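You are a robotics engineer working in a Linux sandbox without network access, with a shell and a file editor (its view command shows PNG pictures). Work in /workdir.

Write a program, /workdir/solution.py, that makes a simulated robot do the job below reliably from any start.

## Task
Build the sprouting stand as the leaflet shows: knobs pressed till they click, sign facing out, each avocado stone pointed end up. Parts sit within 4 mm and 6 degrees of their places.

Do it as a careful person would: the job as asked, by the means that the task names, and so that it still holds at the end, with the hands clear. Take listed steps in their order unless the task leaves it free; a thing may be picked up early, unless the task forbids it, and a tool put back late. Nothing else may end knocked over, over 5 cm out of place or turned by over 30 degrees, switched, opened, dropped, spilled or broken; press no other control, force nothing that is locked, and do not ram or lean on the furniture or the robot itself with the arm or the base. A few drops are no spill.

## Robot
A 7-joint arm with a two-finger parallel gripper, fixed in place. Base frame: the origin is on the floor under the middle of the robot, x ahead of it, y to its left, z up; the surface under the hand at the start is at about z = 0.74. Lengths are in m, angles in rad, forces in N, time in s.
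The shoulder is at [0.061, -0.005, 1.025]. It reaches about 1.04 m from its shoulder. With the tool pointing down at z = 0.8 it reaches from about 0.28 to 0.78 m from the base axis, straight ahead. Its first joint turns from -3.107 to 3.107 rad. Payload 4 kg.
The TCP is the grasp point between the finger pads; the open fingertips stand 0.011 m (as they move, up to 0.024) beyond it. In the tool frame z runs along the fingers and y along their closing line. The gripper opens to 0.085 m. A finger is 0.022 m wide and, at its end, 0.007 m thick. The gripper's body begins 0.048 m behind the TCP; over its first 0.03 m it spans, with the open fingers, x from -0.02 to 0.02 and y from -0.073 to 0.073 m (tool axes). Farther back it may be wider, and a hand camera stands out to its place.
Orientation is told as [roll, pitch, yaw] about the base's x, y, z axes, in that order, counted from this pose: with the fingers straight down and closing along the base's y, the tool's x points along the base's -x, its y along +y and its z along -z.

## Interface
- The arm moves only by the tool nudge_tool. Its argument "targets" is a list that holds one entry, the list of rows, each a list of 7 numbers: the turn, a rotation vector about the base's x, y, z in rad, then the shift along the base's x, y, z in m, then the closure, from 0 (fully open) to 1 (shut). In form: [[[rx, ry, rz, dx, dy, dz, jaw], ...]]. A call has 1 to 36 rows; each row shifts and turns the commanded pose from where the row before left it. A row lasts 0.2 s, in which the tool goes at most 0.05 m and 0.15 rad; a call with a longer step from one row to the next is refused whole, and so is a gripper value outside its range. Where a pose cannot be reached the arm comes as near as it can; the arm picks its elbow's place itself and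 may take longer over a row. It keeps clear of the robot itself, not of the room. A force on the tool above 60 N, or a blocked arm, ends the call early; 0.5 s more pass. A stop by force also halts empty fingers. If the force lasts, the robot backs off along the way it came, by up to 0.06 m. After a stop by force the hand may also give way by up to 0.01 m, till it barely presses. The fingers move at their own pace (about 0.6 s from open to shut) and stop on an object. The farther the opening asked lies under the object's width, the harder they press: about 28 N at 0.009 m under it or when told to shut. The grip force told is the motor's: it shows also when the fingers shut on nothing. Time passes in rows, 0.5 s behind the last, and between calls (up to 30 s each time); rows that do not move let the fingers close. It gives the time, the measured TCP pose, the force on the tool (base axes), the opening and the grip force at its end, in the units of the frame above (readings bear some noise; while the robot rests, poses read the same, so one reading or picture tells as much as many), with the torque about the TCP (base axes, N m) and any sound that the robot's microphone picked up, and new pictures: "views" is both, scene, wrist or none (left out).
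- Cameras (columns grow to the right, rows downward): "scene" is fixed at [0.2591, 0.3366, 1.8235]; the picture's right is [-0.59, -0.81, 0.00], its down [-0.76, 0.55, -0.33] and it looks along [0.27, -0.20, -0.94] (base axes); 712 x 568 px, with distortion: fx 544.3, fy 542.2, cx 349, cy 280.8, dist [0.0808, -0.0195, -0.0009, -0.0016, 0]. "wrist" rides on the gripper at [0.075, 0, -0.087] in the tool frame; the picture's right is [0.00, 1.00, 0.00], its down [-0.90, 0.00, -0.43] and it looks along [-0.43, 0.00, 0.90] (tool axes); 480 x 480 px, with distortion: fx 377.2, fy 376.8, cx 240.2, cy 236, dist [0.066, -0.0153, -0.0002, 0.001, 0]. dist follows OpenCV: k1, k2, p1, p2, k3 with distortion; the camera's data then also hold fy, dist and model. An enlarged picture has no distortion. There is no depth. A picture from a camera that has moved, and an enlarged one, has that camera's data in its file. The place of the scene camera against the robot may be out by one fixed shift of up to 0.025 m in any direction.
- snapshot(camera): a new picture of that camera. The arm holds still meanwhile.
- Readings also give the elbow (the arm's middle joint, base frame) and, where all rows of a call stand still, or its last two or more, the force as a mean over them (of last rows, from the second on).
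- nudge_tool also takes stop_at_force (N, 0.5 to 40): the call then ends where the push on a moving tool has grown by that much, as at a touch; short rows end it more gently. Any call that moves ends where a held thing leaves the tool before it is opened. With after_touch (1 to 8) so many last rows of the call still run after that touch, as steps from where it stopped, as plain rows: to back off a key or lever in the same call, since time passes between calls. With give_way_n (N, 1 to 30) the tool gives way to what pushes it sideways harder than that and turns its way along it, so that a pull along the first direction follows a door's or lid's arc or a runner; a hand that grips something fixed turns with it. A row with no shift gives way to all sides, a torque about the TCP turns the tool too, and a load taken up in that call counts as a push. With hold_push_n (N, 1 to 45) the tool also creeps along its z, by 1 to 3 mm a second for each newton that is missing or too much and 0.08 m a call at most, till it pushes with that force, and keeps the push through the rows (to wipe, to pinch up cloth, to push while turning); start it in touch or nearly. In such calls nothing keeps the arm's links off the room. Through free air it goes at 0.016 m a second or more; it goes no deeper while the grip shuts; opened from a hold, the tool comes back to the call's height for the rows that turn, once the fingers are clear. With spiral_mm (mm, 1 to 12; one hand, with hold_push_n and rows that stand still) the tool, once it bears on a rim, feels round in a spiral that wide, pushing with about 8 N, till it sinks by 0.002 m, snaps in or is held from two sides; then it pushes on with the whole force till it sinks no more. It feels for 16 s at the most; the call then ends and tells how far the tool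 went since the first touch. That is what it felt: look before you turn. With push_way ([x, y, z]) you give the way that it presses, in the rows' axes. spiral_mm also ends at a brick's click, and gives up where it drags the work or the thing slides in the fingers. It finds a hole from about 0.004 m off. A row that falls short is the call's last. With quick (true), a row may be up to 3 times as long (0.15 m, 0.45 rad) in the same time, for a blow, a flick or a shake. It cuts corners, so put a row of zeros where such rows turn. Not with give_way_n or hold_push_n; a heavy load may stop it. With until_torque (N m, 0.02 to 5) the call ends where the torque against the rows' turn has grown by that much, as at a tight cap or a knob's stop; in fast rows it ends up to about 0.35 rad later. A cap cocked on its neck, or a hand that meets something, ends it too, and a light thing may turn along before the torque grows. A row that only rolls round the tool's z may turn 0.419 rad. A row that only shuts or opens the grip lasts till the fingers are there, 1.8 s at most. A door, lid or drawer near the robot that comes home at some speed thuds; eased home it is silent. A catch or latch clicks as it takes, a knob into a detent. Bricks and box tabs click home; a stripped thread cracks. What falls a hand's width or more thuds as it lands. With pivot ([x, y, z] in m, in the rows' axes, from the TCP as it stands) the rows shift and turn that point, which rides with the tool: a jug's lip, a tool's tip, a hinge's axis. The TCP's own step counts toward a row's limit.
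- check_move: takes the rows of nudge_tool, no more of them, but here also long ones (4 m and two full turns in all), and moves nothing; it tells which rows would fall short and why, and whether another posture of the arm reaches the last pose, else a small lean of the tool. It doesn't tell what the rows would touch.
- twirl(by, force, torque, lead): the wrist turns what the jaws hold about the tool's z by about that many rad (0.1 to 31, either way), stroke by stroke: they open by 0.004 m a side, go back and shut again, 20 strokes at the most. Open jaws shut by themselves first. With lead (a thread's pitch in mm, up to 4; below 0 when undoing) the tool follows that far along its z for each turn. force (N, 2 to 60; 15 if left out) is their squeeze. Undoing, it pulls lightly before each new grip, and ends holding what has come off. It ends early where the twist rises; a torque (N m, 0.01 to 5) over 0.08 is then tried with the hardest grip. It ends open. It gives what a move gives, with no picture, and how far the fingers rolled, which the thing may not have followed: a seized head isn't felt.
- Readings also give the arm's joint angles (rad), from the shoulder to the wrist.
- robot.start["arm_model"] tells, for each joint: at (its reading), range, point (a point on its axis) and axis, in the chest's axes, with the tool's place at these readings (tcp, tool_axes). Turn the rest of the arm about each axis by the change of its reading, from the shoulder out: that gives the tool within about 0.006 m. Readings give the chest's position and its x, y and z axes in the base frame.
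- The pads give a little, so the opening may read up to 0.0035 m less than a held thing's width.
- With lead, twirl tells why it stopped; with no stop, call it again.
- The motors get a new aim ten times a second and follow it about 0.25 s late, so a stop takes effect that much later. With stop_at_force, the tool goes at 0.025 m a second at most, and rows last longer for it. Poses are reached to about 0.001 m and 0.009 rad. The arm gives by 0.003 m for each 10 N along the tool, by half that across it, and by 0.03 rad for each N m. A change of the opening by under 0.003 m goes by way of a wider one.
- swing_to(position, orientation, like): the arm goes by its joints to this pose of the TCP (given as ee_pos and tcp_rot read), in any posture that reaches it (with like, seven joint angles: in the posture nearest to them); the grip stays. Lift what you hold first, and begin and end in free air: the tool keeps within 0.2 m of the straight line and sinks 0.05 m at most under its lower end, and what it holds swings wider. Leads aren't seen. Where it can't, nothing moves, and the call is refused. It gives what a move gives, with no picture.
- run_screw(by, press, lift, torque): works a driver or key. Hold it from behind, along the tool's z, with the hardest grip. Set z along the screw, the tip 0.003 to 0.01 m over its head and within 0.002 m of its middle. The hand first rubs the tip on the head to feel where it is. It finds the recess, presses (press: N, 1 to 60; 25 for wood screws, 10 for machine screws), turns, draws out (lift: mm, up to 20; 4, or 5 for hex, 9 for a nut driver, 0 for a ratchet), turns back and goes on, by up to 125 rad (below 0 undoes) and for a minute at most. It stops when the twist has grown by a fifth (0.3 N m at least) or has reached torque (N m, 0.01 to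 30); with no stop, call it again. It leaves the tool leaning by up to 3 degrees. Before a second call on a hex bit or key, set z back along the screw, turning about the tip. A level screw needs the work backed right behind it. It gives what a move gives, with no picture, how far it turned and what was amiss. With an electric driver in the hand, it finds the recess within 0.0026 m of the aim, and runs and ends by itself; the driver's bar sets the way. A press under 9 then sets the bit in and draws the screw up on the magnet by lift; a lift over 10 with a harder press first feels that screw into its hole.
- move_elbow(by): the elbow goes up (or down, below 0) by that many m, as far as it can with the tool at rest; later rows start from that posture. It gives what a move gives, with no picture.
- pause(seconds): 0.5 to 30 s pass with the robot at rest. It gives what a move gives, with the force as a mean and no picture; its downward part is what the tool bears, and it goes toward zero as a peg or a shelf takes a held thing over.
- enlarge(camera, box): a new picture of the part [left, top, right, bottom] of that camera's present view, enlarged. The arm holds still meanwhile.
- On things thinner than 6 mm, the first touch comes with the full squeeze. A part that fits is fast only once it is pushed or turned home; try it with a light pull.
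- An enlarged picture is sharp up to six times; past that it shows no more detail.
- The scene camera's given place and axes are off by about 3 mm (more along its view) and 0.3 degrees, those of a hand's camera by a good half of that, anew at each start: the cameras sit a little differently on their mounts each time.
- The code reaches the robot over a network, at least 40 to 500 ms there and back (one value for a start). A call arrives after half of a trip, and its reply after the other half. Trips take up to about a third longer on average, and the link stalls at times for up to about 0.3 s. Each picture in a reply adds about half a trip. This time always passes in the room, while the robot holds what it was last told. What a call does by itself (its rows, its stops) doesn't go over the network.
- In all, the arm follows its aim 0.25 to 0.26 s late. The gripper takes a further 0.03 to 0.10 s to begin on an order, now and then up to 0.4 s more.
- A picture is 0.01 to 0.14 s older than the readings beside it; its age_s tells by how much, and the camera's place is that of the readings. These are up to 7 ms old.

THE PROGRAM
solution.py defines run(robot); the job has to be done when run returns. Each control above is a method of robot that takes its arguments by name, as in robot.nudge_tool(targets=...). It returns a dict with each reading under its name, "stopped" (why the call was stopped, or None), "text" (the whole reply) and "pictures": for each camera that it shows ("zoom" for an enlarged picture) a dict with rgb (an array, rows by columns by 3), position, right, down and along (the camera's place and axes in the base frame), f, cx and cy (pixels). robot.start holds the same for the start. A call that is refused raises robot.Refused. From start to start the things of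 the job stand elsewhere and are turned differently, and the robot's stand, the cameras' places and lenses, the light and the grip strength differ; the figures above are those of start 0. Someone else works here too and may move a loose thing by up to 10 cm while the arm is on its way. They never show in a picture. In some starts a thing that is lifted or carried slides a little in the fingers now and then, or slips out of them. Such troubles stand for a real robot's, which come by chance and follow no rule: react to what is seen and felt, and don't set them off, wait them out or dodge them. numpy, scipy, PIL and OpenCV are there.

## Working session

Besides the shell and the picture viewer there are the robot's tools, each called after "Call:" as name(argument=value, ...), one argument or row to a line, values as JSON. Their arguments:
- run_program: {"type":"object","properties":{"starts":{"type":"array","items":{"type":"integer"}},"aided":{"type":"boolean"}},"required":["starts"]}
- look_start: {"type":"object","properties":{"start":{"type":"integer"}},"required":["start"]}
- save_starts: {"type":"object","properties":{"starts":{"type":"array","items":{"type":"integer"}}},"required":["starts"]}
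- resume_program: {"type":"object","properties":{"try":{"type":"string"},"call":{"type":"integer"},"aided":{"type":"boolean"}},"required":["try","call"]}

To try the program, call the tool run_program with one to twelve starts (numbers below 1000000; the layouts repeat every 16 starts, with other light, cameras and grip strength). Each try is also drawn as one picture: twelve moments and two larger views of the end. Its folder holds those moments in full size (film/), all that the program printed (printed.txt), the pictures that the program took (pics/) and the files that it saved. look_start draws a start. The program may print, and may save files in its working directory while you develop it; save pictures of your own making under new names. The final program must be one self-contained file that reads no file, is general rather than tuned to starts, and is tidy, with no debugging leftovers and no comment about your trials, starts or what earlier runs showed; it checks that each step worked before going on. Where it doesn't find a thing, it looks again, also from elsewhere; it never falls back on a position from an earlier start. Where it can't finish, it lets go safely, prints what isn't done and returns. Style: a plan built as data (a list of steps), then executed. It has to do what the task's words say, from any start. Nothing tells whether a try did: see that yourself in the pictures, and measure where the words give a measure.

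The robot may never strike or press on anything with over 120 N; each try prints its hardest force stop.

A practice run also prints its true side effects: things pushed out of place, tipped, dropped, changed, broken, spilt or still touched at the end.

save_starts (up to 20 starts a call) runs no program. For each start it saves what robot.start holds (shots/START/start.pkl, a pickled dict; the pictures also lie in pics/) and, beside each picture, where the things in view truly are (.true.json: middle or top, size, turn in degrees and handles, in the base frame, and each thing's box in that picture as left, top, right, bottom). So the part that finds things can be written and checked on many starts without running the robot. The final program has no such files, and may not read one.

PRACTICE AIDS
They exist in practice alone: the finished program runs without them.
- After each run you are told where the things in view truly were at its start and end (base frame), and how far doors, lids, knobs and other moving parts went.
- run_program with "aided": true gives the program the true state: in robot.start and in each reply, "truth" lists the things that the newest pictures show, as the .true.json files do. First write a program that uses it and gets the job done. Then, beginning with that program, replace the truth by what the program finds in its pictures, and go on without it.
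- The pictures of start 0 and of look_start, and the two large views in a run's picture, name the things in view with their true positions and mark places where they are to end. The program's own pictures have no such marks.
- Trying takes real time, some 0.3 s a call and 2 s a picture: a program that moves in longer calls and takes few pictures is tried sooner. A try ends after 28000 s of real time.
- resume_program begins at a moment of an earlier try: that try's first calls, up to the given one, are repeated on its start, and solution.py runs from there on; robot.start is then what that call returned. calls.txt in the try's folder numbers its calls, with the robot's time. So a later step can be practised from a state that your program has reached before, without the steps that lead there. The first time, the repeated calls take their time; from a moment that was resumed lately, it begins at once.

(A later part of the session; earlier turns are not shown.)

```bash
cd /workdir && cat src/a_base.py src/b_arm.py src/c_shapes.py
```

```text
"""Builds the sprouting stand of the leaflet: end boards, sign, deck, knobs, beakers, collars, stones.

Poses are 4 x 4 matrices in the robot's base frame, lengths in m. A part's own frame has its origin in
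the middle of its underside and z pointing up as the part sits in the finished stand.
"""
from dataclasses import dataclass, replace
from functools import cached_property, lru_cache, reduce
from itertools import product

import cv2
import numpy as np
from scipy import ndimage
from scipy.linalg import block_diag
from scipy.spatial import KDTree
from scipy.spatial.transform import Rotation

MM = 0.001
DEG = np.pi / 180
UP = np.array([0.0, 0.0, 1.0])
FINGERS_DOWN = np.diag([-1.0, 1.0, -1.0])


class Trouble(Exception):
    """A step did not go as it should."""


class Dropped(Trouble):
    """The held part has left the fingers."""


# ---------------------------------------------------------------- poses

def turn(vector):
    return cv2.Rodrigues(np.asarray(vector, float))[0]


def turn_of(matrix):
    return Rotation.from_matrix(matrix[:3, :3]).as_rotvec()


def about_z(angle):
    return turn([0, 0, angle])


def about_y(angle):
    return turn([0, angle, 0])


def pose(position=(0, 0, 0), rotation=None):
    result = np.eye(4)
    result[:3, 3] = position
    if rotation is not None:
        result[:3, :3] = rotation
    return result


def inverse(frame):
    return pose(-frame[:3, :3].T @ frame[:3, 3], frame[:3, :3].T)


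def apply(frame, points):
    return np.asarray(points) @ frame[:3, :3].T + frame[:3, 3]


def shifted(frame, shift):
    return pose(frame[:3, 3] + shift, frame[:3, :3])


def raised(frame, height):
    return shifted(frame, UP * height)


def unit(vectors):
    vectors = np.asarray(vectors, float)
    return vectors / np.maximum(np.linalg.norm(vectors, axis=-1, keepdims=True), 1e-12)


def length(vector):
    return float(np.linalg.norm(vector))


def wrap(angle):
    return (angle + np.pi) % (2 * np.pi) - np.pi


def heading(frame):
    return np.arctan2(frame[1, 0], frame[0, 0])


def angle_between(a, b):
    return float(np.arccos(np.clip(unit(a) @ unit(b), -1, 1)))


def aligning(a, b):
    """The smallest rotation that takes direction a to direction b."""
    axis = np.cross(a, b)
    if length(axis) < 1e-9:
        return np.eye(3) if np.dot(a, b) > 0 else turn(np.pi * unit(np.cross(a, [0.6, 0.8, 0.1])))
    return turn(unit(axis) * angle_between(a, b))


def tool_axes(yaw, lean=0.0):
    """Fingers down, leaning about their closing line (above 0: camera on the upper side)."""
    return about_z(yaw) @ about_y(lean) @ FINGERS_DOWN


# ---------------------------------------------------------------- arm

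FULL_OPENING = 0.0852
PAD_HALF_WIDTH = 0.011
OUT_OF_REACH = "out of reach"


def fingertip(opening):
    """How far the fingertips stand beyond the TCP at this opening."""
    return 0.011 + 0.93 * (np.sqrt(0.0572 ** 2 - (opening / 2 - 0.005) ** 2) - 0.0431)


class Arm:
    """Motion, readings and the elbow-up kinematics that the planning relies on."""

    def __init__(self, robot):
        self.robot = robot
        model = robot.start["arm_model"]
        joints = np.array(model["point"])
        self.shoulder = joints[1] + robot.start["chest position"]
        self.upper_arm = length(joints[3] - joints[1])
        self.forearm = length(joints[5] - joints[3])
        self.hand_length = length(np.array(model["tcp"]) - joints[5])
        self.jaw = 0.0
        self.holding = None  # the opening at which the fingers took hold of something
        self.clicks = 0
        self.read(robot.start)
        self.aim = self.tool.copy()

    def read(self, reply):
        self.reply = reply
        self.tool = pose(reply["ee_pos"], Rotation.from_euler("xyz", reply["tcp_rot"]).as_matrix() @ FINGERS_DOWN)
        self.opening = reply["grip_width"]
        self.clicks += any(sound in str(reply.get("heard")) for sound in ("snap", "click"))
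        return reply

    def wrist(self, tools):
        return tools[..., :3, 3] - self.hand_length * tools[..., :3, 2]

    def posture(self, tools):
        """The seven joint angles for a pose, or an array of poses, with the elbow straight up; NaN out of reach."""
        reach = self.wrist(tools) - self.shoulder
        a, b, d = self.upper_arm, self.forearm, np.linalg.norm(reach, axis=-1)
        bend = (d * d - a * a - b * b) / (2 * a * b)
        q1, q4 = np.arctan2(reach[..., 1], reach[..., 0]), np.arccos(np.where(np.abs(bend) < 1, bend, np.nan))
        q2 = np.arccos(reach[..., 2] / d) - np.arctan2(b * np.sin(q4), a + b * np.cos(q4))
        c1, s1, c, s = np.cos(q1), np.sin(q1), np.cos(q2 + q4), np.sin(q2 + q4)
        forearm = np.array([[c1 * c, s1 * c, -s], [-s1, c1, 0 * s], [c1 * s, s1 * s, c]])
        m = np.einsum("ij...,...jk->ik...", forearm, tools[..., :3, :3])
        return np.array([q1, q2, 0 * q1, q4, -np.arctan2(m[1, 2], m[0, 2]),
                         np.arccos(np.clip(m[2, 2], -1, 1)), np.arctan2(m[2, 1], m[2, 0])])

    def strain(self, tools):
        """0 for an easy pose, growing toward the joints' ends and the straight wrist, infinite beyond."""
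        q = self.posture(tools)
        room = np.array([(q[3] - 0.25) / 0.3, (2.47 - q[3]) / 0.25, (q[5] - 0.2) / 0.4, (1.99 - q[5]) / 0.2,
                         (1.9 - abs(q[4])) / 0.8, (2.85 - abs(q[6])) / 0.8])
        return np.where((room >= 0).all(axis=0), np.sum(np.clip(1 - room, 0, 1) ** 2, axis=0), np.inf)

    def within_reach(self, tool):
        """This pose, drawn toward the robot if the arm is too short for it."""
        reach = self.wrist(tool) - self.shoulder
        most = np.sqrt(max((self.upper_arm + self.forearm - 0.005) ** 2 - reach[2] ** 2, 0))
        return shifted(tool, -unit(reach * [1, 1, 0]) * max(length(reach[:2]) - most, 0))

    def rows_through(self, poses, step):
        rows, last = [], self.aim
        for goal in poses:
            shift, spin = goal[:3, 3] - last[:3, 3], turn_of(goal[:3, :3] @ last[:3, :3].T)
            count = max(1, int(np.ceil(max(length(shift) / step, length(spin) / min(0.14, 4 * step)))))
            rows += [[*(spin / count).tolist(), *(shift / count).tolist(), self.jaw]] * count
            last = goal
        return rows

    def rest_rows(self, count):
        return [[0.0] * 6 + [self.jaw]] * count

    def send(self, rows, **options):
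        """One call; returns why it ended early, or None."""
        reply = self.read(self.robot.nudge_tool(targets=[rows], **options))
        stopped = reply["stopped"] or (OUT_OF_REACH if OUT_OF_REACH in reply["text"] else None)
        if stopped:
            self.aim = self.tool.copy()
        if self.holding and self.opening < max(self.holding - 7 * MM, self.holding / 2):
            self.holding = None
            raise Dropped("the part left the fingers")
        return stopped

    def move(self, *poses, step=0.04, rest=0, **options):
        """Straight moves through the poses; returns why they ended early, or None."""
        rows = self.rows_through(poses, step) + self.rest_rows(rest)
        self.aim = poses[-1].copy()
        for first in range(0, len(rows), 36):
            stopped = self.send(rows[first:first + 36], **options)
            if stopped:
                return stopped
        return None

    def go(self, *poses, **options):
        stopped = self.move(*poses, **options)
        if stopped:
            raise Trouble(f"a move ended early ({stopped})")

    def glide(self, *poses, step=0.048):
        """Goes through free air, as nearly through the poses as the arm can, and keeps the elbow up."""
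        for stretch in np.array_split(poses, 1 + len(poses) // 16):
            stopped = self.move(*stretch, step=step, rest=2)
            if stopped not in (None, OUT_OF_REACH):
                raise Trouble(f"a move ended early ({stopped})")
            q1, q2 = self.posture(self.tool)[:2]
            elbow = self.shoulder + self.upper_arm * np.r_[np.cos(q1) * np.sin(q2), np.sin(q1) * np.sin(q2), np.cos(q2)]
            if length(elbow - self.reply["elbow"]) > 0.1:
                self.read(self.robot.move_elbow(by=0.3))

    def trim(self, goal, tolerance=0.5 * MM):
        """Works off the landing error that the readings show."""
        for _ in range(4):
            miss, twist = goal[:3, 3] - self.tool[:3, 3], turn_of(goal[:3, :3] @ self.tool[:3, :3].T)
            if length(miss * [1, 1, 0.5]) < tolerance and length(twist) < 0.007:
                break
            self.send([[*(twist * (length(twist) > 0.007)).tolist(), *(0.8 * miss).tolist(), self.jaw]]
                      + self.rest_rows(2))
        self.aim = goal.copy()

    def set_opening(self, opening, rest=1):
        self.jaw = float(np.clip(1 - opening / FULL_OPENING, 0, 1))
        return self.send(self.rest_rows(1 + rest))

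    def swing(self, goal):
        """Goes to the goal by the joints, into the elbow-up posture; returns whether the arm found a way."""
        angles = Rotation.from_matrix(goal[:3, :3] @ FINGERS_DOWN).as_euler("xyz")
        try:
            self.read(self.robot.swing_to(position=goal[:3, 3].tolist(), orientation=angles.tolist(),
                                          like=self.posture(goal).tolist()))
        except self.robot.Refused:
            return False
        self.aim = self.tool.copy()
        return True

    def route(self, start, end):
        """The sweep from start to end, held more upright on the way if the wrist would else be too straight or bent."""
        def risk(path):
            q = self.posture(np.array(path))
            return np.sum((q[5] < 0.5) | (q[5] > 1.99) | (abs(q[4]) > 1.5))

        return min((self.sweep(start, end, upright) for upright in (0, 0.5, 1)), key=risk)

    def sweep(self, start, end, upright=0.0):
        """Poses from start to end: the wrist goes round the shoulder, and the last joint stays in its range."""
        ends = [self.wrist(tool) - self.shoulder for tool in (start, end)]
        radii = [np.hypot(w[0], w[1]) for w in ends]
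        bearings = [np.arctan2(w[1], w[0]) for w in ends]
        leans = [turn_of(aligning(-UP, tool[:3, 2])) for tool in (start, end)]
        yaws = [b + wrap(heading(turn(-lean) @ tool[:3, :3]) - b)
                for b, lean, tool in zip(bearings, leans, (start, end))]
        leans = [about_z(-yaw) @ lean for yaw, lean in zip(yaws, leans)]
        count = 1 + int(max(length(end[:3, 3] - start[:3, 3]) / 0.035, abs(yaws[1] - yaws[0]) / 0.12,
                            length(leans[1] - leans[0]) / 0.1))
        poses = []
        for share in np.arange(1, count + 1) / count:
            def mix(pair):
                return pair[0] + share * (pair[1] - pair[0])
            lean = mix(leans) * (1 - upright * min(1, 4 * share, 4 - 4 * share))
            axes = about_z(mix(yaws)) @ turn(lean) @ np.diag([1.0, -1.0, -1.0])
            wrist = self.shoulder + [mix(radii) * np.cos(mix(bearings)), mix(radii) * np.sin(mix(bearings)), 0]
            position = wrist + self.hand_length * axes[:, 2]
            position[2] = mix([start[2, 3], end[2, 3]])
            poses.append(pose(position, axes))
        return poses


# ---------------------------------------------------------------- shapes

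class Block:
    """A box, given in mm by its middle (x, y), its size (x, y) and the heights of its underside and top."""

    def __init__(self, at, size, heights):
        self.middle = np.array([*at, np.mean(heights)]) * MM
        self.half = np.array([*size, heights[1] - heights[0]]) * MM / 2

    def distance(self, points):
        return (np.abs(points - self.middle) - self.half).max(axis=-1)

    def corners(self):
        return self.middle + self.half * np.array(list(product((-1, 1), repeat=3)))

    def edges(self, eye, spacing):
        points, tangents = [], []
        for axis, along in enumerate(np.eye(3)):
            count = int(round(2 * self.half[axis] / spacing))
            steps = np.outer((np.arange(count) + 0.5) / max(count, 1), along) * 2 * self.half[axis]
            for corner in self.corners():
                if corner[axis] < self.middle[axis]:
                    points.append(corner + steps)
                    tangents.append(np.tile(along, (count, 1)))
        return np.vstack(points), np.vstack(tangents)


class Lathe:
    """A convex turned body, given in mm by its (radius, height) outline from the bottom up."""

    def __init__(self, outline, at=(0, 0), creases=None):
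        self.outline = np.array(outline, float) * MM
        self.at = np.array([*at, 0.0]) * MM
        self.creases = self.outline if creases is None else self.outline[list(creases)]
        sides = np.diff(self.outline, axis=0)
        self.normals = np.vstack([[0, -1], unit(sides[:, ::-1] * [1, -1]), [0, 1]])
        self.offsets = np.sum(self.normals * np.vstack([self.outline[:1], self.outline]), axis=1)
        self.arc = np.r_[0, np.cumsum(np.linalg.norm(sides, axis=1))]

    def distance(self, points):
        radius, height = np.hypot(points[..., 0] - self.at[0], points[..., 1] - self.at[1]), points[..., 2]
        return reduce(np.maximum, (radius * r + height * z - offset for (r, z), offset in zip(self.normals, self.offsets)))

    def corners(self):
        return np.vstack([self.ring(r, z, np.arange(12) * np.pi / 6) for r, z in self.outline])

    def ring(self, radius, height, angles):
        return self.at + np.stack([radius * np.cos(angles), radius * np.sin(angles), height + 0 * angles], axis=-1)

    def edges(self, eye, spacing):
        """The creases, and the silhouette as it is seen from the eye."""
        points, tangents = [], []
        for radius, height in self.creases:
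            angles = np.linspace(0, 2 * np.pi, max(6, int(2 * np.pi * radius / spacing)), endpoint=False)
            points.append(self.ring(radius, height, angles))
            tangents.append(np.stack([-np.sin(angles), np.cos(angles), 0 * angles], axis=-1))
        eye = eye - self.at
        arc = np.arange(0.05 * MM, self.arc[-1], 0.1 * MM)
        radius, height = (np.interp(arc, self.arc, values) for values in self.outline.T)
        slope = np.unwrap(np.arctan2(self.normals[1:-1, 1], self.normals[1:-1, 0]))
        slope = np.interp(arc, (self.arc[1:] + self.arc[:-1]) / 2, slope)
        facing = (radius - np.tan(slope) * (eye[2] - height)) / max(np.hypot(eye[0], eye[1]), 1e-6)
        on = np.abs(facing) < 1
        for side in (-1, 1) if on.sum() > 2 else ():
            angles = np.arctan2(eye[1], eye[0]) + side * np.arccos(facing[on])
            curve = self.ring(radius[on], height[on], angles)
            normal = np.stack([np.cos(angles), np.sin(angles), np.tan(slope[on])], axis=-1)
            sight = unit(curve - self.at - eye)
            way = np.r_[0, np.cumsum(np.linalg.norm(np.cross(np.diff(curve, axis=0), sight[1:]), axis=1))]
            picks = np.unique(np.searchsorted(way, np.arange(min(spacing, way[-1]) / 2, way[-1], spacing)))
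            points.append(curve[picks])
            tangents.append(unit(np.cross(normal[picks], sight[picks])))
        return np.vstack(points or [np.zeros((0, 3))]), np.vstack(tangents or [np.zeros((0, 3))])


class Shape:
    """Bodies less hollows."""

    def __init__(self, bodies, hollows=(), clear=False):
        self.bodies, self.hollows, self.clear = bodies, hollows, clear
        self.hull = np.vstack([body.corners() for body in bodies])
        low, high = self.hull.min(axis=0), self.hull.max(axis=0)
        self.middle, self.size = (low + high) / 2, high - low
        self.radius = np.linalg.norm(self.hull - self.middle, axis=1).max()
        self.round = all(isinstance(body, Lathe) for body in bodies)
        step = min(np.prod(self.size) ** (1 / 3) / 14, 3 * MM)
        axes = [np.linspace(a + 0.2 * MM, b - 0.2 * MM, max(3, int((b - a) / step))) for a, b in zip(low, high)]
        grid = np.stack(np.meshgrid(*axes), axis=-1).reshape(-1, 3)
        depth = self.distance(grid)
        order = np.random.default_rng(0).permutation(len(grid))
        self.inside = grid[order][depth[order] < -min(2.5 * MM, self.size.min() / 5)][:60]
        self.skin = grid[order][(depth[order] < 0) & (depth[order] > -0.7 * step)][:900]

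    def distance(self, points):
        result = reduce(np.minimum, (body.distance(points) for body in self.bodies))
        return reduce(np.maximum, (0.02 * MM - hollow.distance(points) for hollow in self.hollows), result)

    def hides(self, points, eye):
        """Which of the points have this shape on their line of sight (all in the shape's own frame)."""
        sight = unit(eye - points) + 1e-9
        ends = (self.middle + np.array([[[-0.5]], [[0.5]]]) * self.size - points) / sight
        enter, leave = np.maximum(ends.min(axis=0).max(axis=1), 0), ends.max(axis=0).min(axis=1)
        hidden = (leave > enter) & (not self.clear)
        steps = enter[hidden, None] + (leave - enter)[hidden, None] * np.linspace(0.14, 0.98, 12) ** 2
        rays = points[hidden, None] + sight[hidden, None] * steps[..., None]
        hidden[hidden] = (self.distance(rays) < -0.04 * MM).any(axis=1)
        return hidden

    def edges(self, eye, spacing):
        """Points and tangents of the edges that the eye sees (all in the shape's own frame)."""
        pieces = [solid.edges(eye, spacing) for solid in (*self.bodies, *self.hollows)]
        points, tangents = (np.vstack(arrays) for arrays in zip(*pieces))
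        seen = ~self.hides(points, eye) & (self.distance(points) < 0.1 * MM)
        return points[seen], tangents[seen]


SHAPES = {
    "base": Shape([Block((0, 0), (284, 112), (0, 30))],
                  [Block((x, 8), (14, 60), (12, 30)) for x in (-120, 120)] + [Block((0, -41.4), (85, 8), (12, 30))]),
    "board": Shape([Block((0, 0), (9.8, 55.8), (0, 70)), Lathe([(3.9, 70), (3.9, 87.3), (2.6, 90)], creases=[0, 2])]),
    "sign": Shape([Block((0, 0), (80, 4), (0, 58))]),
    "deck": Shape([Block((0, 0), (272, 58), (0, 8))],
                  [Lathe([(4.8, 0), (4.8, 8)], (x, 0)) for x in (-120, 120)]
                  + [Lathe([(23.1, 0), (23.1, 8)], (x, 0)) for x in (-72, 0, 72)]),
    "knob": Shape([Lathe([(8.9, 0), (10.85, 3), (10.85, 15), (8, 20.4)], creases=[0, 3])],
                  [Lathe([(5.8, 0), (4.5, 3)], creases=[0])]),
    "beaker": Shape([Lathe([(20.5, 0), (21.8, 3), (21.8, 92)], creases=[1, 2]),
                     Lathe([(19.55, 91.9), (19.55, 92)], creases=[1])], clear=True),
    "beaker's foot": Shape([Lathe([(20.5, 0), (21.8, 3)]), Lathe([(19.55, 5.6), (19.55, 5.8)], creases=[1])], clear=True),
    "collar": Shape([Lathe([(18.8, 0), (18.8, 8.2)]), Lathe([(26.4, 8.2), (27, 20)])],
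                    [Lathe([(12.45, 0), (12.45, 8)], creases=[0]), Lathe([(12.45, 8), (23.4, 20)])]),
    "stone": Shape([Lathe([(5, 0), (8.6, 1.2), (12.9, 4), (16.2, 8), (18.3, 13), (19, 18), (18.5, 23), (16.9, 28),
                           (14.5, 33), (11.1, 38), (7, 42), (3.3, 44.8), (0.8, 46)], creases=[])]),
    "rack": Shape([Block((0, 0), (143, 110), (0, 17))],
                  [Block((x, 0), (14, 60), (5, 17)) for x in (1.7, 51.7)] + [Block((-50.1, 0), (8, 85), (5, 17))]),
}


HAND_BLOCKS = [Block((0, 0), (40, 90), (-92, -48)), Block((0, 0), (76, 76), (-200, -92)),
               Block((0, 0), (90, 90), (-350, -200)), Block((80, 0), (34, 34), (-117, -80)),
               Block((55, 0), (47, 90), (-170, -131)), Block((-46, 0), (22, 34), (-120, -75))]


def finger_blocks(opening):
    """The fingers as boxes in the tool frame, the two pads first."""
    half, tip = opening / 2 / MM, fingertip(opening) / MM
    sizes = [(half + 3.5, (22, 7), (tip - 38, tip)), (half + 10.3, (16, 6.5), (tip - 38, tip - 5)),
             (half + 12, (28, 24), (tip - 46, tip - 36)), (half + 16, (28, 32), (tip - 55, tip - 43))]
    for share in (0.17, 0.5, 0.83):
        height = tip - 48 - share * (27 + tip)
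        sizes += [(half + 26 + share * (36 - half), (28, 16), (height - 8, height + 8)),
                  (half + 10 + share * (5 - half), (38, 14), (height - 11, height + 4))]
    return [Block((0, side * y), size, heights) for y, size, heights in sizes for side in (-1, 1)]
```

Call:
run_program(
  starts=[147,148,149,150,151,152,153,154,155,156,157,158],
)

```text
start 147: the program ran to its end; ended at 761 s after 423 calls; force stops 0; side effects: none; picture: runs/033_start147/film.png
truly, at the start (base frame, m): slotted oak base middle [0.49, 0.185, 0.755], turned -135.0 degrees; end board middle [0.561, 0.52, 0.79], turned 1.0 degrees; end board middle [0.611, 0.521, 0.79], turned 1.0 degrees; chalk sign middle [0.509, 0.519, 0.774], turned -89.0 degrees; holed deck middle [0.701, 0.109, 0.758], turned -96.0 degrees; clear beaker middle [0.62, -0.098, 0.786], turned 153.0 degrees; sprouting collar middle [0.539, -0.064, 0.75], turned 157.0 degrees; avocado stone middle [0.33, 0.368, 0.763], turned 8.0 degrees; clear beaker middle [0.808, -0.187, 0.786], turned -37.0 degrees; sprouting collar middle [0.337, -0.023, 0.75], turned -2.0 degrees; avocado stone middle [0.639, 0.403, 0.767], turned -77.0 degrees; clear beaker middle [0.768, -0.069, 0.786], turned 87.0 degrees; sprouting collar middle [0.685, -0.172, 0.75], turned -88.0 degrees; avocado stone middle [0.693, 0.542, 0.763], turned -44.0 degrees; wooden knob middle [0.3, 0.095, 0.75], turned 98.0 degrees; wooden knob middle [0.431, -0.003, 0.75], turned 55.0 degrees
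truly, at the end (base frame, m): slotted oak base middle [0.49, 0.185, 0.755], turned -135.0 degrees; end board middle [0.579, 0.265, 0.797], turned 45.0 degrees; end board middle [0.411, 0.094, 0.797], turned -134.0 degrees; chalk sign middle [0.461, 0.214, 0.781], turned -134.0 degrees; holed deck middle [0.495, 0.18, 0.826], turned 46.0 degrees; clear beaker middle [0.496, 0.18, 0.816], turned -22.0 degrees; sprouting collar middle [0.546, 0.231, 0.864], turned -38.0 degrees; avocado stone middle [0.496, 0.181, 0.881], turned 144.0 degrees; clear beaker middle [0.444, 0.128, 0.816], turned 68.0 degrees; sprouting collar middle [0.445, 0.129, 0.864], turned 43.0 degrees; avocado stone middle [0.546, 0.231, 0.881], turned -77.0 degrees; clear beaker middle [0.545, 0.231, 0.816], turned 162.0 degrees; sprouting collar middle [0.496, 0.181, 0.864], turned 48.0 degrees; avocado stone middle [0.445, 0.129, 0.881], turned -104.0 degrees; wooden knob middle [0.411, 0.094, 0.841], turned 118.0 degrees; wooden knob middle [0.58, 0.265, 0.841], turned 131.0 degrees
The stand is built.

start 148: the program ran to its end; ended at 960 s after 502 calls; force stops 0; side effects: none; picture: runs/033_start148/film.png
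truly, at the start (base frame, m): slotted oak base middle [0.415, 0.165, 0.755], turned -60.0 degrees; end board middle [0.558, 0.523, 0.79], turned 14.0 degrees; end board middle [0.607, 0.535, 0.79], turned 14.0 degrees; chalk sign middle [0.508, 0.51, 0.774], turned -76.0 degrees; holed deck middle [0.685, 0.175, 0.758], turned -90.0 degrees; clear beaker middle [0.533, -0.096, 0.786], turned 142.0 degrees; sprouting collar middle [0.9, -0.074, 0.75], turned 103.0 degrees; avocado stone middle [0.467, 0.38, 0.767], turned -93.0 degrees; clear beaker middle [0.619, -0.016, 0.786], turned -55.0 degrees; sprouting collar middle [0.715, -0.044, 0.75], turned 94.0 degrees; avocado stone middle [0.533, 0.376, 0.767], turned -93.0 degrees; clear beaker middle [0.74, -0.214, 0.786], turned 87.0 degrees; sprouting collar middle [0.578, 0.117, 0.75], turned 93.0 degrees; avocado stone middle [0.669, 0.387, 0.763], turned 46.0 degrees; wooden knob middle [0.319, -0.068, 0.75], turned -135.0 degrees; wooden knob middle [0.535, -0.017, 0.75], turned 5.0 degrees
truly, at the end (base frame, m): slotted oak base middle [0.415, 0.165, 0.755], turned -60.0 degrees; end board middle [0.362, 0.273, 0.797], turned 120.0 degrees; end board middle [0.481, 0.065, 0.797], turned -60.0 degrees; chalk sign middle [0.379, 0.145, 0.781], turned -60.0 degrees; holed deck middle [0.422, 0.17, 0.826], turned 120.0 degrees; clear beaker middle [0.423, 0.17, 0.816], turned -38.0 degrees; sprouting collar middle [0.458, 0.106, 0.864], turned 44.0 degrees; avocado stone middle [0.423, 0.17, 0.881], turned 101.0 degrees; clear beaker middle [0.386, 0.233, 0.816], turned 129.0 degrees; sprouting collar middle [0.423, 0.17, 0.864], turned -44.0 degrees; avocado stone middle [0.387, 0.234, 0.881], turned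 42.0 degrees; clear beaker middle [0.458, 0.107, 0.816], turned 57.0 degrees; sprouting collar middle [0.387, 0.234, 0.864], turned -57.0 degrees; avocado stone middle [0.458, 0.106, 0.881], turned -14.0 degrees; wooden knob middle [0.481, 0.065, 0.841], turned -60.0 degrees; wooden knob middle [0.362, 0.273, 0.841], turned 110.0 degrees
left end board: the part left the fingers
deck: the part left the fingers
The stand is built.

start 149: the program ran to its end; ended at 670 s after 391 calls; force stops 0; side effects: none; picture: runs/033_start149/film.png
truly, at the start (base frame, m): slotted oak base middle [0.469, 0.234, 0.755], turned -165.0 degrees; end board middle [0.566, 0.537, 0.79], turned -21.0 degrees; end board middle [0.612, 0.518, 0.79], turned -21.0 degrees; chalk sign middle [0.518, 0.556, 0.774], turned -111.0 degrees; holed deck middle [0.694, 0.192, 0.758], turned -92.0 degrees; clear beaker middle [0.548, 0.008, 0.786], turned 66.0 degrees; sprouting collar middle [0.536, -0.081, 0.75], turned -11.0 degrees; avocado stone middle [0.482, 0.412, 0.767], turned -89.0 degrees; clear beaker middle [0.379, 0.062, 0.786], turned -3.0 degrees; sprouting collar middle [0.645, -0.03, 0.75], turned -24.0 degrees; avocado stone middle [0.548, 0.413, 0.767], turned -89.0 degrees; clear beaker middle [0.495, 0.077, 0.786], turned 95.0 degrees; sprouting collar middle [0.724, -0.148, 0.75], turned 114.0 degrees; avocado stone middle [0.708, 0.45, 0.763], turned -171.0 degrees; wooden knob middle [0.46, 0.005, 0.75], turned 89.0 degrees; wooden knob middle [0.381, -0.113, 0.75], turned -178.0 degrees
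truly, at the end (base frame, m): slotted oak base middle [0.469, 0.234, 0.755], turned -165.0 degrees; chalk sign middle [0.458, 0.274, 0.781], turned -165.0 degrees; holed deck middle [0.471, 0.226, 0.826], turned 14.0 degrees; clear beaker middle [0.471, 0.225, 0.816], turned -55.0 degrees; sprouting collar middle [0.401, 0.208, 0.864], turned 122.0 degrees; avocado stone middle [0.472, 0.225, 0.881], turned -60.0 degrees; clear beaker middle [0.4, 0.208, 0.816], turned 72.0 degrees; sprouting collar middle [0.541, 0.244, 0.864], turned 96.0 degrees; avocado stone middle [0.541, 0.244, 0.881], turned -105.0 degrees; clear beaker middle [0.54, 0.244, 0.816], turned 170.0 degrees; sprouting collar middle [0.472, 0.225, 0.864], turned -112.0 degrees; avocado stone middle [0.401, 0.208, 0.881], turned -97.0 degrees; wooden knob middle [0.587, 0.257, 0.841], turned 14.0 degrees; wooden knob middle [0.355, 0.195, 0.841], turned 151.0 degrees; stone rack middle [0.548, 0.413, 0.746], turned -89.0 degrees; deck rest middle [0.694, 0.192, 0.747], turned -91.0 degrees
The stand is built.

start 150: the program ran to its end; ended at 1147 s after 570 calls; force stops 0; side effects: none; picture: runs/033_start150/film.png
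truly, at the start (base frame, m): slotted oak base middle [0.392, 0.225, 0.755], turned -171.0 degrees; end board middle [0.445, 0.52, 0.79], turned 25.0 degrees; end board middle [0.49, 0.541, 0.79], turned 25.0 degrees; chalk sign middle [0.398, 0.498, 0.774], turned -65.0 degrees; holed deck middle [0.685, 0.156, 0.758], turned -87.0 degrees; clear beaker middle [0.761, -0.199, 0.786], turned -164.0 degrees; sprouting collar middle [0.516, -0.097, 0.75], turned -163.0 degrees; avocado stone middle [0.489, 0.393, 0.767], turned -88.0 degrees; clear beaker middle [0.68, -0.172, 0.786], turned -171.0 degrees; sprouting collar middle [0.388, 0.096, 0.75], turned -104.0 degrees; avocado stone middle [0.555, 0.395, 0.767], turned -88.0 degrees; clear beaker middle [0.67, -0.07, 0.786], turned -101.0 degrees; sprouting collar middle [0.748, -0.109, 0.75], turned 0.0 degrees; avocado stone middle [0.706, 0.392, 0.763], turned -13.0 degrees; wooden knob middle [0.605, -0.002, 0.75], turned 179.0 degrees; wooden knob middle [0.569, 0.254, 0.75], turned -7.0 degrees
truly, at the end (base frame, m): slotted oak base middle [0.392, 0.225, 0.755], turned -171.0 degrees; end board middle [0.512, 0.235, 0.797], turned 9.0 degrees; end board middle [0.274, 0.198, 0.797], turned 9.0 degrees; chalk sign middle [0.386, 0.265, 0.781], turned -171.0 degrees; holed deck middle [0.392, 0.217, 0.826], turned 9.0 degrees; clear beaker middle [0.322, 0.205, 0.816], turned 86.0 degrees; sprouting collar middle [0.463, 0.228, 0.864], turned 101.0 degrees; avocado stone middle [0.393, 0.217, 0.881], turned 11.0 degrees; clear beaker middle [0.393, 0.217, 0.816], turned -42.0 degrees; sprouting collar middle [0.321, 0.205, 0.864], turned 26.0 degrees; avocado stone middle [0.463, 0.228, 0.881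], turned -94.0 degrees; clear beaker middle [0.464, 0.228, 0.816], turned -45.0 degrees; sprouting collar middle [0.393, 0.217, 0.864], turned -125.0 degrees; avocado stone middle [0.321, 0.205, 0.881], turned -33.0 degrees; wooden knob middle [0.512, 0.235, 0.841], turned -65.0 degrees; wooden knob middle [0.274, 0.198, 0.841], turned 69.0 degrees
right end board: the part left the fingers
left beaker: the part left the fingers
The stand is built.

start 151: the program ran to its end; ended at 758 s after 418 calls; force stops 0; side effects: none; picture: runs/033_start151/film.png
truly, at the start (base frame, m): slotted oak base middle [0.522, 0.295, 0.755], turned -91.0 degrees; end board middle [0.461, 0.606, 0.79], turned -2.0 degrees; end board middle [0.511, 0.604, 0.79], turned -2.0 degrees; chalk sign middle [0.409, 0.608, 0.774], turned -92.0 degrees; holed deck middle [0.709, 0.354, 0.757], turned -92.0 degrees; clear beaker middle [0.366, 0.349, 0.786], turned 163.0 degrees; sprouting collar middle [0.591, -0.033, 0.75], turned -89.0 degrees; avocado stone middle [0.418, 0.479, 0.767], turned -88.0 degrees; clear beaker middle [0.706, 0.05, 0.786], turned -98.0 degrees; sprouting collar middle [0.58, 0.076, 0.75], turned -40.0 degrees; avocado stone middle [0.484, 0.481, 0.767], turned -88.0 degrees; clear beaker middle [0.843, -0.02, 0.786], turned 35.0 degrees; sprouting collar middle [0.462, 0.068, 0.75], turned 4.0 degrees; avocado stone middle [0.656, 0.623, 0.763], turned -50.0 degrees; wooden knob middle [0.42, 0.149, 0.75], turned -6.0 degrees; wooden knob middle [0.376, 0.087, 0.75], turned -94.0 degrees
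truly, at the end (base frame, m): slotted oak base middle [0.522, 0.295, 0.755], turned -91.0 degrees; end board middle [0.532, 0.415, 0.797], turned 89.0 degrees; end board middle [0.528, 0.175, 0.797], turned 89.0 degrees; chalk sign middle [0.482, 0.295, 0.781], turned -91.0 degrees; holed deck middle [0.53, 0.295, 0.826], turned 89.0 degrees; clear beaker middle [0.532, 0.366, 0.816], turned -94.0 degrees; sprouting collar middle [0.53, 0.293, 0.864], turned 90.0 degrees; avocado stone middle [0.53, 0.293, 0.881], turned 2.0 degrees; clear beaker middle [0.531, 0.294, 0.816], turned 36.0 degrees; sprouting collar middle [0.532, 0.367, 0.864], turned 109.0 degrees; avocado stone middle [0.532, 0.367, 0.881], turned -44.0 degrees; clear beaker middle [0.529, 0.223, 0.816], turned 95.0 degrees; sprouting collar middle [0.53, 0.223, 0.864], turned 48.0 degrees; avocado stone middle [0.53, 0.223, 0.881], turned -111.0 degrees; wooden knob middle [0.532, 0.415, 0.841], turned 97.0 degrees; wooden knob middle [0.528, 0.175, 0.841], turned -79.0 degrees
The stand is built.

start 152: the program ran to its end; ended at 1044 s after 498 calls; force stops 0; side effects: none; picture: runs/033_start152/film.png
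truly, at the start (base frame, m): slotted oak base middle [0.56, 0.287, 0.755], turned -91.0 degrees; end board middle [0.472, 0.62, 0.79], turned 13.0 degrees; end board middle [0.521, 0.631, 0.79], turned 13.0 degrees; chalk sign middle [0.421, 0.608, 0.774], turned -77.0 degrees; holed deck middle [0.714, 0.239, 0.752], turned -98.0 degrees; clear beaker middle [0.533, 0.053, 0.786], turned -179.0 degrees; sprouting collar middle [0.461, 0.0, 0.75], turned 108.0 degrees; avocado stone middle [0.484, 0.486, 0.767], turned -94.0 degrees; clear beaker middle [0.632, 0.024, 0.786], turned 115.0 degrees; sprouting collar middle [0.658, -0.062, 0.75], turned 28.0 degrees; avocado stone middle [0.55, 0.481, 0.767], turned -94.0 degrees; clear beaker middle [0.459, 0.109, 0.786], turned 0.0 degrees; sprouting collar middle [0.76, -0.079, 0.75], turned 32.0 degrees; avocado stone middle [0.632, 0.59, 0.763], turned -49.0 degrees; wooden knob middle [0.447, 0.281, 0.75], turned -70.0 degrees; wooden knob middle [0.47, 0.164, 0.75], turned -163.0 degrees
truly, at the end (base frame, m): slotted oak base middle [0.56, 0.287, 0.755], turned -91.0 degrees; end board middle [0.57, 0.407, 0.797], turned 89.0 degrees; end board middle [0.566, 0.167, 0.797], turned 89.0 degrees; chalk sign middle [0.519, 0.288, 0.781], turned -91.0 degrees; holed deck middle [0.569, 0.286, 0.826], turned 89.0 degrees; clear beaker middle [0.57, 0.358, 0.816], turned 60.0 degrees; sprouting collar middle [0.57, 0.215, 0.864], turned 136.0 degrees; avocado stone middle [0.569, 0.287, 0.881], turned -51.0 degrees; clear beaker middle [0.568, 0.287, 0.816], turned -171.0 degrees; sprouting collar middle [0.569, 0.287, 0.864], turned 87.0 degrees; avocado stone middle [0.569, 0.359, 0.881], turned 147.0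 degrees; clear beaker middle [0.569, 0.214, 0.816], turned -136.0 degrees; sprouting collar middle [0.57, 0.359, 0.864], turned 135.0 degrees; avocado stone middle [0.57, 0.215, 0.881], turned 26.0 degrees; wooden knob middle [0.57, 0.407, 0.841], turned 138.0 degrees; wooden knob middle [0.566, 0.167, 0.841], turned 121.0 degrees
The stand is built.

start 153: the program ran to its end; ended at 931 s after 454 calls; force stops 0; side effects: none; picture: runs/033_start153/film.png
truly, at the start (base frame, m): slotted oak base middle [0.435, 0.129, 0.755], turned -8.0 degrees; end board middle [0.6, 0.487, 0.79], turned 5.0 degrees; end board middle [0.65, 0.492, 0.79], turned 5.0 degrees; chalk sign middle [0.549, 0.482, 0.774], turned -85.0 degrees; holed deck middle [0.706, 0.176, 0.757], turned -84.0 degrees; clear beaker middle [0.318, -0.081, 0.786], turned 179.0 degrees; sprouting collar middle [0.682, -0.079, 0.75], turned 12.0 degrees; avocado stone middle [0.331, 0.362, 0.763], turned 60.0 degrees; clear beaker middle [0.673, -0.166, 0.786], turned 57.0 degrees; sprouting collar middle [0.477, -0.029, 0.75], turned -115.0 degrees; avocado stone middle [0.541, 0.311, 0.767], turned -121.0 degrees; clear beaker middle [0.377, -0.009, 0.786], turned -168.0 degrees; sprouting collar middle [0.875, -0.115, 0.75], turned 115.0 degrees; avocado stone middle [0.725, 0.451, 0.763], turned -82.0 degrees; wooden knob middle [0.607, -0.073, 0.75], turned -37.0 degrees; wooden knob middle [0.375, -0.065, 0.75], turned 0.0 degrees
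truly, at the end (base frame, m): slotted oak base middle [0.435, 0.129, 0.755], turned -8.0 degrees; end board middle [0.554, 0.119, 0.797], turned 172.0 degrees; chalk sign middle [0.429, 0.088, 0.781], turned -8.0 degrees; holed deck middle [0.436, 0.137, 0.826], turned -8.0 degrees; clear beaker middle [0.507, 0.127, 0.816], turned -40.0 degrees; sprouting collar middle [0.436, 0.136, 0.864], turned 64.0 degrees; avocado stone middle [0.436, 0.136, 0.881], turned 52.0 degrees; clear beaker middle [0.436, 0.137, 0.816], turned 96.0 degrees; sprouting collar middle [0.366, 0.148, 0.864], turned -47.0 degrees; avocado stone middle [0.366, 0.148, 0.881], turned -160.0 degrees; clear beaker middle [0.365, 0.148, 0.816], turned -132.0 degrees; sprouting collar middle [0.508, 0.127, 0.864], turned 47.0 degrees; avocado stone middle [0.508, 0.127, 0.881], turned -135.0 degrees; wooden knob middle [0.317, 0.154, 0.841], turned 14.0 degrees; wooden knob middle [0.554, 0.119, 0.841], turned 129.0 degrees; stone rack middle [0.541, 0.312, 0.746], turned -121.0 degrees
right knob: the fingers did not get hold of the knob
The stand is built.

start 154: the program ran to its end; ended at 945 s after 504 calls; force stops 0; side effects: none; picture: runs/033_start154/film.png
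truly, at the start (base frame, m): slotted oak base middle [0.541, 0.239, 0.755], turned -90.0 degrees; end board middle [0.469, 0.579, 0.79], turned -3.0 degrees; end board middle [0.519, 0.576, 0.79], turned -3.0 degrees; chalk sign middle [0.417, 0.582, 0.774], turned -93.0 degrees; holed deck middle [0.674, 0.236, 0.758], turned 90.0 degrees; clear beaker middle [0.723, 0.037, 0.786], turned 55.0 degrees; sprouting collar middle [0.835, -0.052, 0.75], turned 112.0 degrees; avocado stone middle [0.388, 0.42, 0.763], turned 159.0 degrees; clear beaker middle [0.591, -0.096, 0.786], turned -32.0 degrees; sprouting collar middle [0.404, 0.171, 0.75], turned -71.0 degrees; avocado stone middle [0.57, 0.43, 0.767], turned -90.0 degrees; clear beaker middle [0.569, 0.0, 0.786], turned -31.0 degrees; sprouting collar middle [0.701, -0.075, 0.75], turned 72.0 degrees; avocado stone middle [0.723, 0.491, 0.763], turned 160.0 degrees; wooden knob middle [0.445, 0.311, 0.75], turned 87.0 degrees; wooden knob middle [0.398, -0.013, 0.75], turned -127.0 degrees
truly, at the end (base frame, m): slotted oak base middle [0.541, 0.239, 0.755], turned -90.0 degrees; end board middle [0.548, 0.359, 0.797], turned 90.0 degrees; end board middle [0.551, 0.119, 0.797], turned 90.0 degrees; chalk sign middle [0.501, 0.239, 0.781], turned -90.0 degrees; holed deck middle [0.55, 0.239, 0.826], turned 91.0 degrees; clear beaker middle [0.55, 0.168, 0.816], turned -51.0 degrees; sprouting collar middle [0.549, 0.168, 0.864], turned -22.0 degrees; avocado stone middle [0.549, 0.24, 0.881], turned -50.0 degrees; clear beaker middle [0.55, 0.239, 0.816], turned -61.0 degrees; sprouting collar middle [0.549, 0.313, 0.864], turned -57.0 degrees; avocado stone middle [0.549, 0.313, 0.881], turned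 53.0 degrees; clear beaker middle [0.549, 0.312, 0.816], turned 119.0 degrees; sprouting collar middle [0.549, 0.24, 0.864], turned -31.0 degrees; avocado stone middle [0.549, 0.168, 0.881], turned 154.0 degrees; wooden knob middle [0.548, 0.359, 0.841], turned 148.0 degrees; wooden knob middle [0.551, 0.119, 0.841], turned -110.0 degrees
deck: the part left the fingers
The stand is built.

start 155: the program ran to its end; ended at 688 s after 401 calls; force stops 0; side effects: none; picture: runs/033_start155/film.png
truly, at the start (base frame, m): slotted oak base middle [0.429, 0.197, 0.755], turned -16.0 degrees; end board middle [0.47, 0.581, 0.79], turned 23.0 degrees; end board middle [0.516, 0.601, 0.79], turned 23.0 degrees; chalk sign middle [0.422, 0.56, 0.774], turned -67.0 degrees; holed deck middle [0.68, 0.241, 0.758], turned -85.0 degrees; clear beaker middle [0.874, -0.087, 0.786], turned 74.0 degrees; sprouting collar middle [0.481, -0.042, 0.75], turned -98.0 degrees; avocado stone middle [0.341, 0.389, 0.763], turned 57.0 degrees; clear beaker middle [0.635, 0.036, 0.786], turned -81.0 degrees; sprouting collar middle [0.606, -0.101, 0.75], turned -58.0 degrees; avocado stone middle [0.6, 0.421, 0.767], turned -92.0 degrees; clear beaker middle [0.57, 0.04, 0.786], turned 87.0 degrees; sprouting collar middle [0.716, -0.04, 0.75], turned -57.0 degrees; avocado stone middle [0.698, 0.548, 0.763], turned -47.0 degrees; wooden knob middle [0.404, 0.009, 0.75], turned -174.0 degrees; wooden knob middle [0.452, 0.043, 0.75], turned 156.0 degrees
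truly, at the end (base frame, m): slotted oak base middle [0.429, 0.197, 0.755], turned -16.0 degrees; end board middle [0.315, 0.237, 0.797], turned -16.0 degrees; end board middle [0.546, 0.172, 0.797], turned -16.0 degrees; chalk sign middle [0.417, 0.157, 0.781], turned -16.0 degrees; holed deck middle [0.431, 0.205, 0.826], turned 164.0 degrees; clear beaker middle [0.501, 0.186, 0.816], turned 43.0 degrees; sprouting collar middle [0.502, 0.187, 0.864], turned 30.0 degrees; avocado stone middle [0.432, 0.204, 0.881], turned 86.0 degrees; clear beaker middle [0.432, 0.205, 0.816], turned -109.0 degrees; sprouting collar middle [0.432, 0.204, 0.864], turned -179.0 degrees; avocado stone middle [0.362, 0.226, 0.881], turned -33.0 degrees; clear beaker middle [0.363, 0.225, 0.816], turned 131.0 degrees; sprouting collar middle [0.362, 0.226, 0.864], turned 32.0 degrees; avocado stone middle [0.502, 0.187, 0.881], turned -139.0 degrees; wooden knob middle [0.546, 0.172, 0.841], turned -70.0 degrees; wooden knob middle [0.315, 0.237, 0.841], turned 5.0 degrees
The stand is built.

start 156: the program ran to its end; ended at 762 s after 412 calls; force stops 0; side effects: none; picture: runs/033_start156/film.png
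truly, at the start (base frame, m): slotted oak base middle [0.417, 0.181, 0.755], turned 14.0 degrees; end board middle [0.467, 0.554, 0.79], turned -18.0 degrees; end board middle [0.515, 0.539, 0.79], turned -18.0 degrees; chalk sign middle [0.418, 0.57, 0.774], turned -108.0 degrees; holed deck middle [0.689, 0.303, 0.757], turned -104.0 degrees; clear beaker middle [0.54, -0.061, 0.786], turned 66.0 degrees; sprouting collar middle [0.717, -0.124, 0.75], turned -64.0 degrees; avocado stone middle [0.452, 0.423, 0.767], turned -88.0 degrees; clear beaker middle [0.524, 0.328, 0.786], turned 137.0 degrees; sprouting collar middle [0.671, -0.034, 0.75], turned -100.0 degrees; avocado stone middle [0.518, 0.425, 0.767], turned -88.0 degrees; clear beaker middle [0.522, 0.034, 0.786], turned 61.0 degrees; sprouting collar middle [0.867, -0.069, 0.75], turned 126.0 degrees; avocado stone middle [0.627, 0.576, 0.763], turned 70.0 degrees; wooden knob middle [0.399, -0.027, 0.75], turned -35.0 degrees; wooden knob middle [0.441, 0.04, 0.75], turned -95.0 degrees
truly, at the end (base frame, m): slotted oak base middle [0.417, 0.181, 0.755], turned 14.0 degrees; end board middle [0.298, 0.161, 0.797], turned -166.0 degrees; end board middle [0.531, 0.217, 0.797], turned 14.0 degrees; chalk sign middle [0.426, 0.141, 0.781], turned 14.0 degrees; holed deck middle [0.415, 0.189, 0.826], turned -167.0 degrees; clear beaker middle [0.414, 0.189, 0.816], turned -175.0 degrees; sprouting collar middle [0.415, 0.19, 0.864], turned -5.0 degrees; avocado stone middle [0.415, 0.19, 0.881], turned -135.0 degrees; clear beaker middle [0.486, 0.207, 0.816], turned -149.0 degrees; sprouting collar middle [0.345, 0.173, 0.864], turned -12.0 degrees; avocado stone middle [0.345, 0.173, 0.881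], turned -150.0 degrees; clear beaker middle [0.345, 0.174, 0.816], turned 164.0 degrees; sprouting collar middle [0.485, 0.206, 0.864], turned 79.0 degrees; avocado stone middle [0.485, 0.206, 0.881], turned 8.0 degrees; wooden knob middle [0.531, 0.217, 0.841], turned 114.0 degrees; wooden knob middle [0.298, 0.161, 0.84], turned -108.0 degrees
The stand is built.

start 157: the program ran to its end; ended at 715 s after 406 calls; force stops 0; side effects: none; picture: runs/033_start157/film.png
truly, at the start (base frame, m): slotted oak base middle [0.48, 0.119, 0.755], turned -33.0 degrees; end board middle [0.56, 0.486, 0.79], turned -22.0 degrees; end board middle [0.606, 0.467, 0.79], turned -22.0 degrees; chalk sign middle [0.512, 0.506, 0.774], turned -112.0 degrees; holed deck middle [0.7, 0.12, 0.758], turned -90.0 degrees; clear beaker middle [0.38, -0.147, 0.786], turned -75.0 degrees; sprouting collar middle [0.552, -0.061, 0.75], turned -84.0 degrees; avocado stone middle [0.434, 0.357, 0.767], turned -85.0 degrees; clear beaker middle [0.636, -0.076, 0.786], turned 68.0 degrees; sprouting collar middle [0.682, -0.205, 0.75], turned 126.0 degrees; avocado stone middle [0.499, 0.362, 0.767], turned -85.0 degrees; clear beaker middle [0.716, -0.107, 0.786], turned -90.0 degrees; sprouting collar middle [0.775, -0.194, 0.75], turned 37.0 degrees; avocado stone middle [0.665, 0.304, 0.763], turned 152.0 degrees; wooden knob middle [0.477, -0.154, 0.75], turned 108.0 degrees; wooden knob middle [0.603, -0.146, 0.75], turned 35.0 degrees
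truly, at the end (base frame, m): slotted oak base middle [0.48, 0.119, 0.755], turned -33.0 degrees; end board middle [0.384, 0.191, 0.797], turned 147.0 degrees; end board middle [0.585, 0.06, 0.797], turned -33.0 degrees; chalk sign middle [0.458, 0.084, 0.781], turned -33.0 degrees; holed deck middle [0.484, 0.125, 0.826], turned 147.0 degrees; clear beaker middle [0.544, 0.086, 0.816], turned -4.0 degrees; sprouting collar middle [0.484, 0.125, 0.864], turned -57.0 degrees; avocado stone middle [0.423, 0.165, 0.881], turned -58.0 degrees; clear beaker middle [0.483, 0.126, 0.816], turned 125.0 degrees; sprouting collar middle [0.423, 0.165, 0.864], turned 48.0 degrees; avocado stone middle [0.544, 0.086, 0.881], turned -148.0 degrees; clear beaker middle [0.423, 0.164, 0.816], turned -64.0 degrees; sprouting collar middle [0.544, 0.086, 0.864], turned 3.0 degrees; avocado stone middle [0.484, 0.126, 0.881], turned -166.0 degrees; wooden knob middle [0.585, 0.06, 0.841], turned -61.0 degrees; wooden knob middle [0.384, 0.191, 0.841], turned 92.0 degrees
The stand is built.

start 158: the program ran to its end; ended at 752 s after 397 calls; force stops 0; side effects: none; picture: runs/033_start158/film.png
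truly, at the start (base frame, m): slotted oak base middle [0.55, 0.225, 0.755], turned -90.0 degrees; end board middle [0.554, 0.568, 0.79], turned -3.0 degrees; end board middle [0.604, 0.565, 0.79], turned -3.0 degrees; chalk sign middle [0.502, 0.571, 0.774], turned -93.0 degrees; holed deck middle [0.682, 0.226, 0.758], turned -92.0 degrees; clear beaker middle [0.775, -0.091, 0.786], turned -104.0 degrees; sprouting collar middle [0.397, 0.219, 0.75], turned -79.0 degrees; avocado stone middle [0.423, 0.408, 0.763], turned -17.0 degrees; clear beaker middle [0.409, 0.07, 0.786], turned 137.0 degrees; sprouting collar middle [0.729, 0.025, 0.75], turned -57.0 degrees; avocado stone middle [0.57, 0.426, 0.767], turned -101.0 degrees; clear beaker middle [0.394, -0.03, 0.786], turned -113.0 degrees; sprouting collar middle [0.584, -0.036, 0.75], turned 15.0 degrees; avocado stone middle [0.682, 0.517, 0.763], turned 133.0 degrees; wooden knob middle [0.405, 0.336, 0.75], turned -126.0 degrees; wooden knob middle [0.691, -0.135, 0.75], turned -93.0 degrees
truly, at the end (base frame, m): slotted oak base middle [0.55, 0.225, 0.755], turned -90.0 degrees; end board middle [0.557, 0.345, 0.797], turned 90.0 degrees; end board middle [0.558, 0.106, 0.797], turned 90.0 degrees; chalk sign middle [0.509, 0.225, 0.781], turned -90.0 degrees; holed deck middle [0.558, 0.225, 0.826], turned 90.0 degrees; clear beaker middle [0.559, 0.153, 0.816], turned 166.0 degrees; sprouting collar middle [0.558, 0.153, 0.864], turned -4.0 degrees; avocado stone middle [0.558, 0.225, 0.881], turned 148.0 degrees; clear beaker middle [0.559, 0.224, 0.816], turned -44.0 degrees; sprouting collar middle [0.558, 0.225, 0.864], turned 137.0 degrees; avocado stone middle [0.559, 0.297, 0.881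], turned -56.0 degrees; clear beaker middle [0.558, 0.297, 0.816], turned 82.0 degrees; sprouting collar middle [0.559, 0.297, 0.864], turned -135.0 degrees; avocado stone middle [0.558, 0.153, 0.881], turned 163.0 degrees; wooden knob middle [0.557, 0.345, 0.841], turned 9.0 degrees; wooden knob middle [0.558, 0.106, 0.841], turned -108.0 degrees
The stand is built.
```

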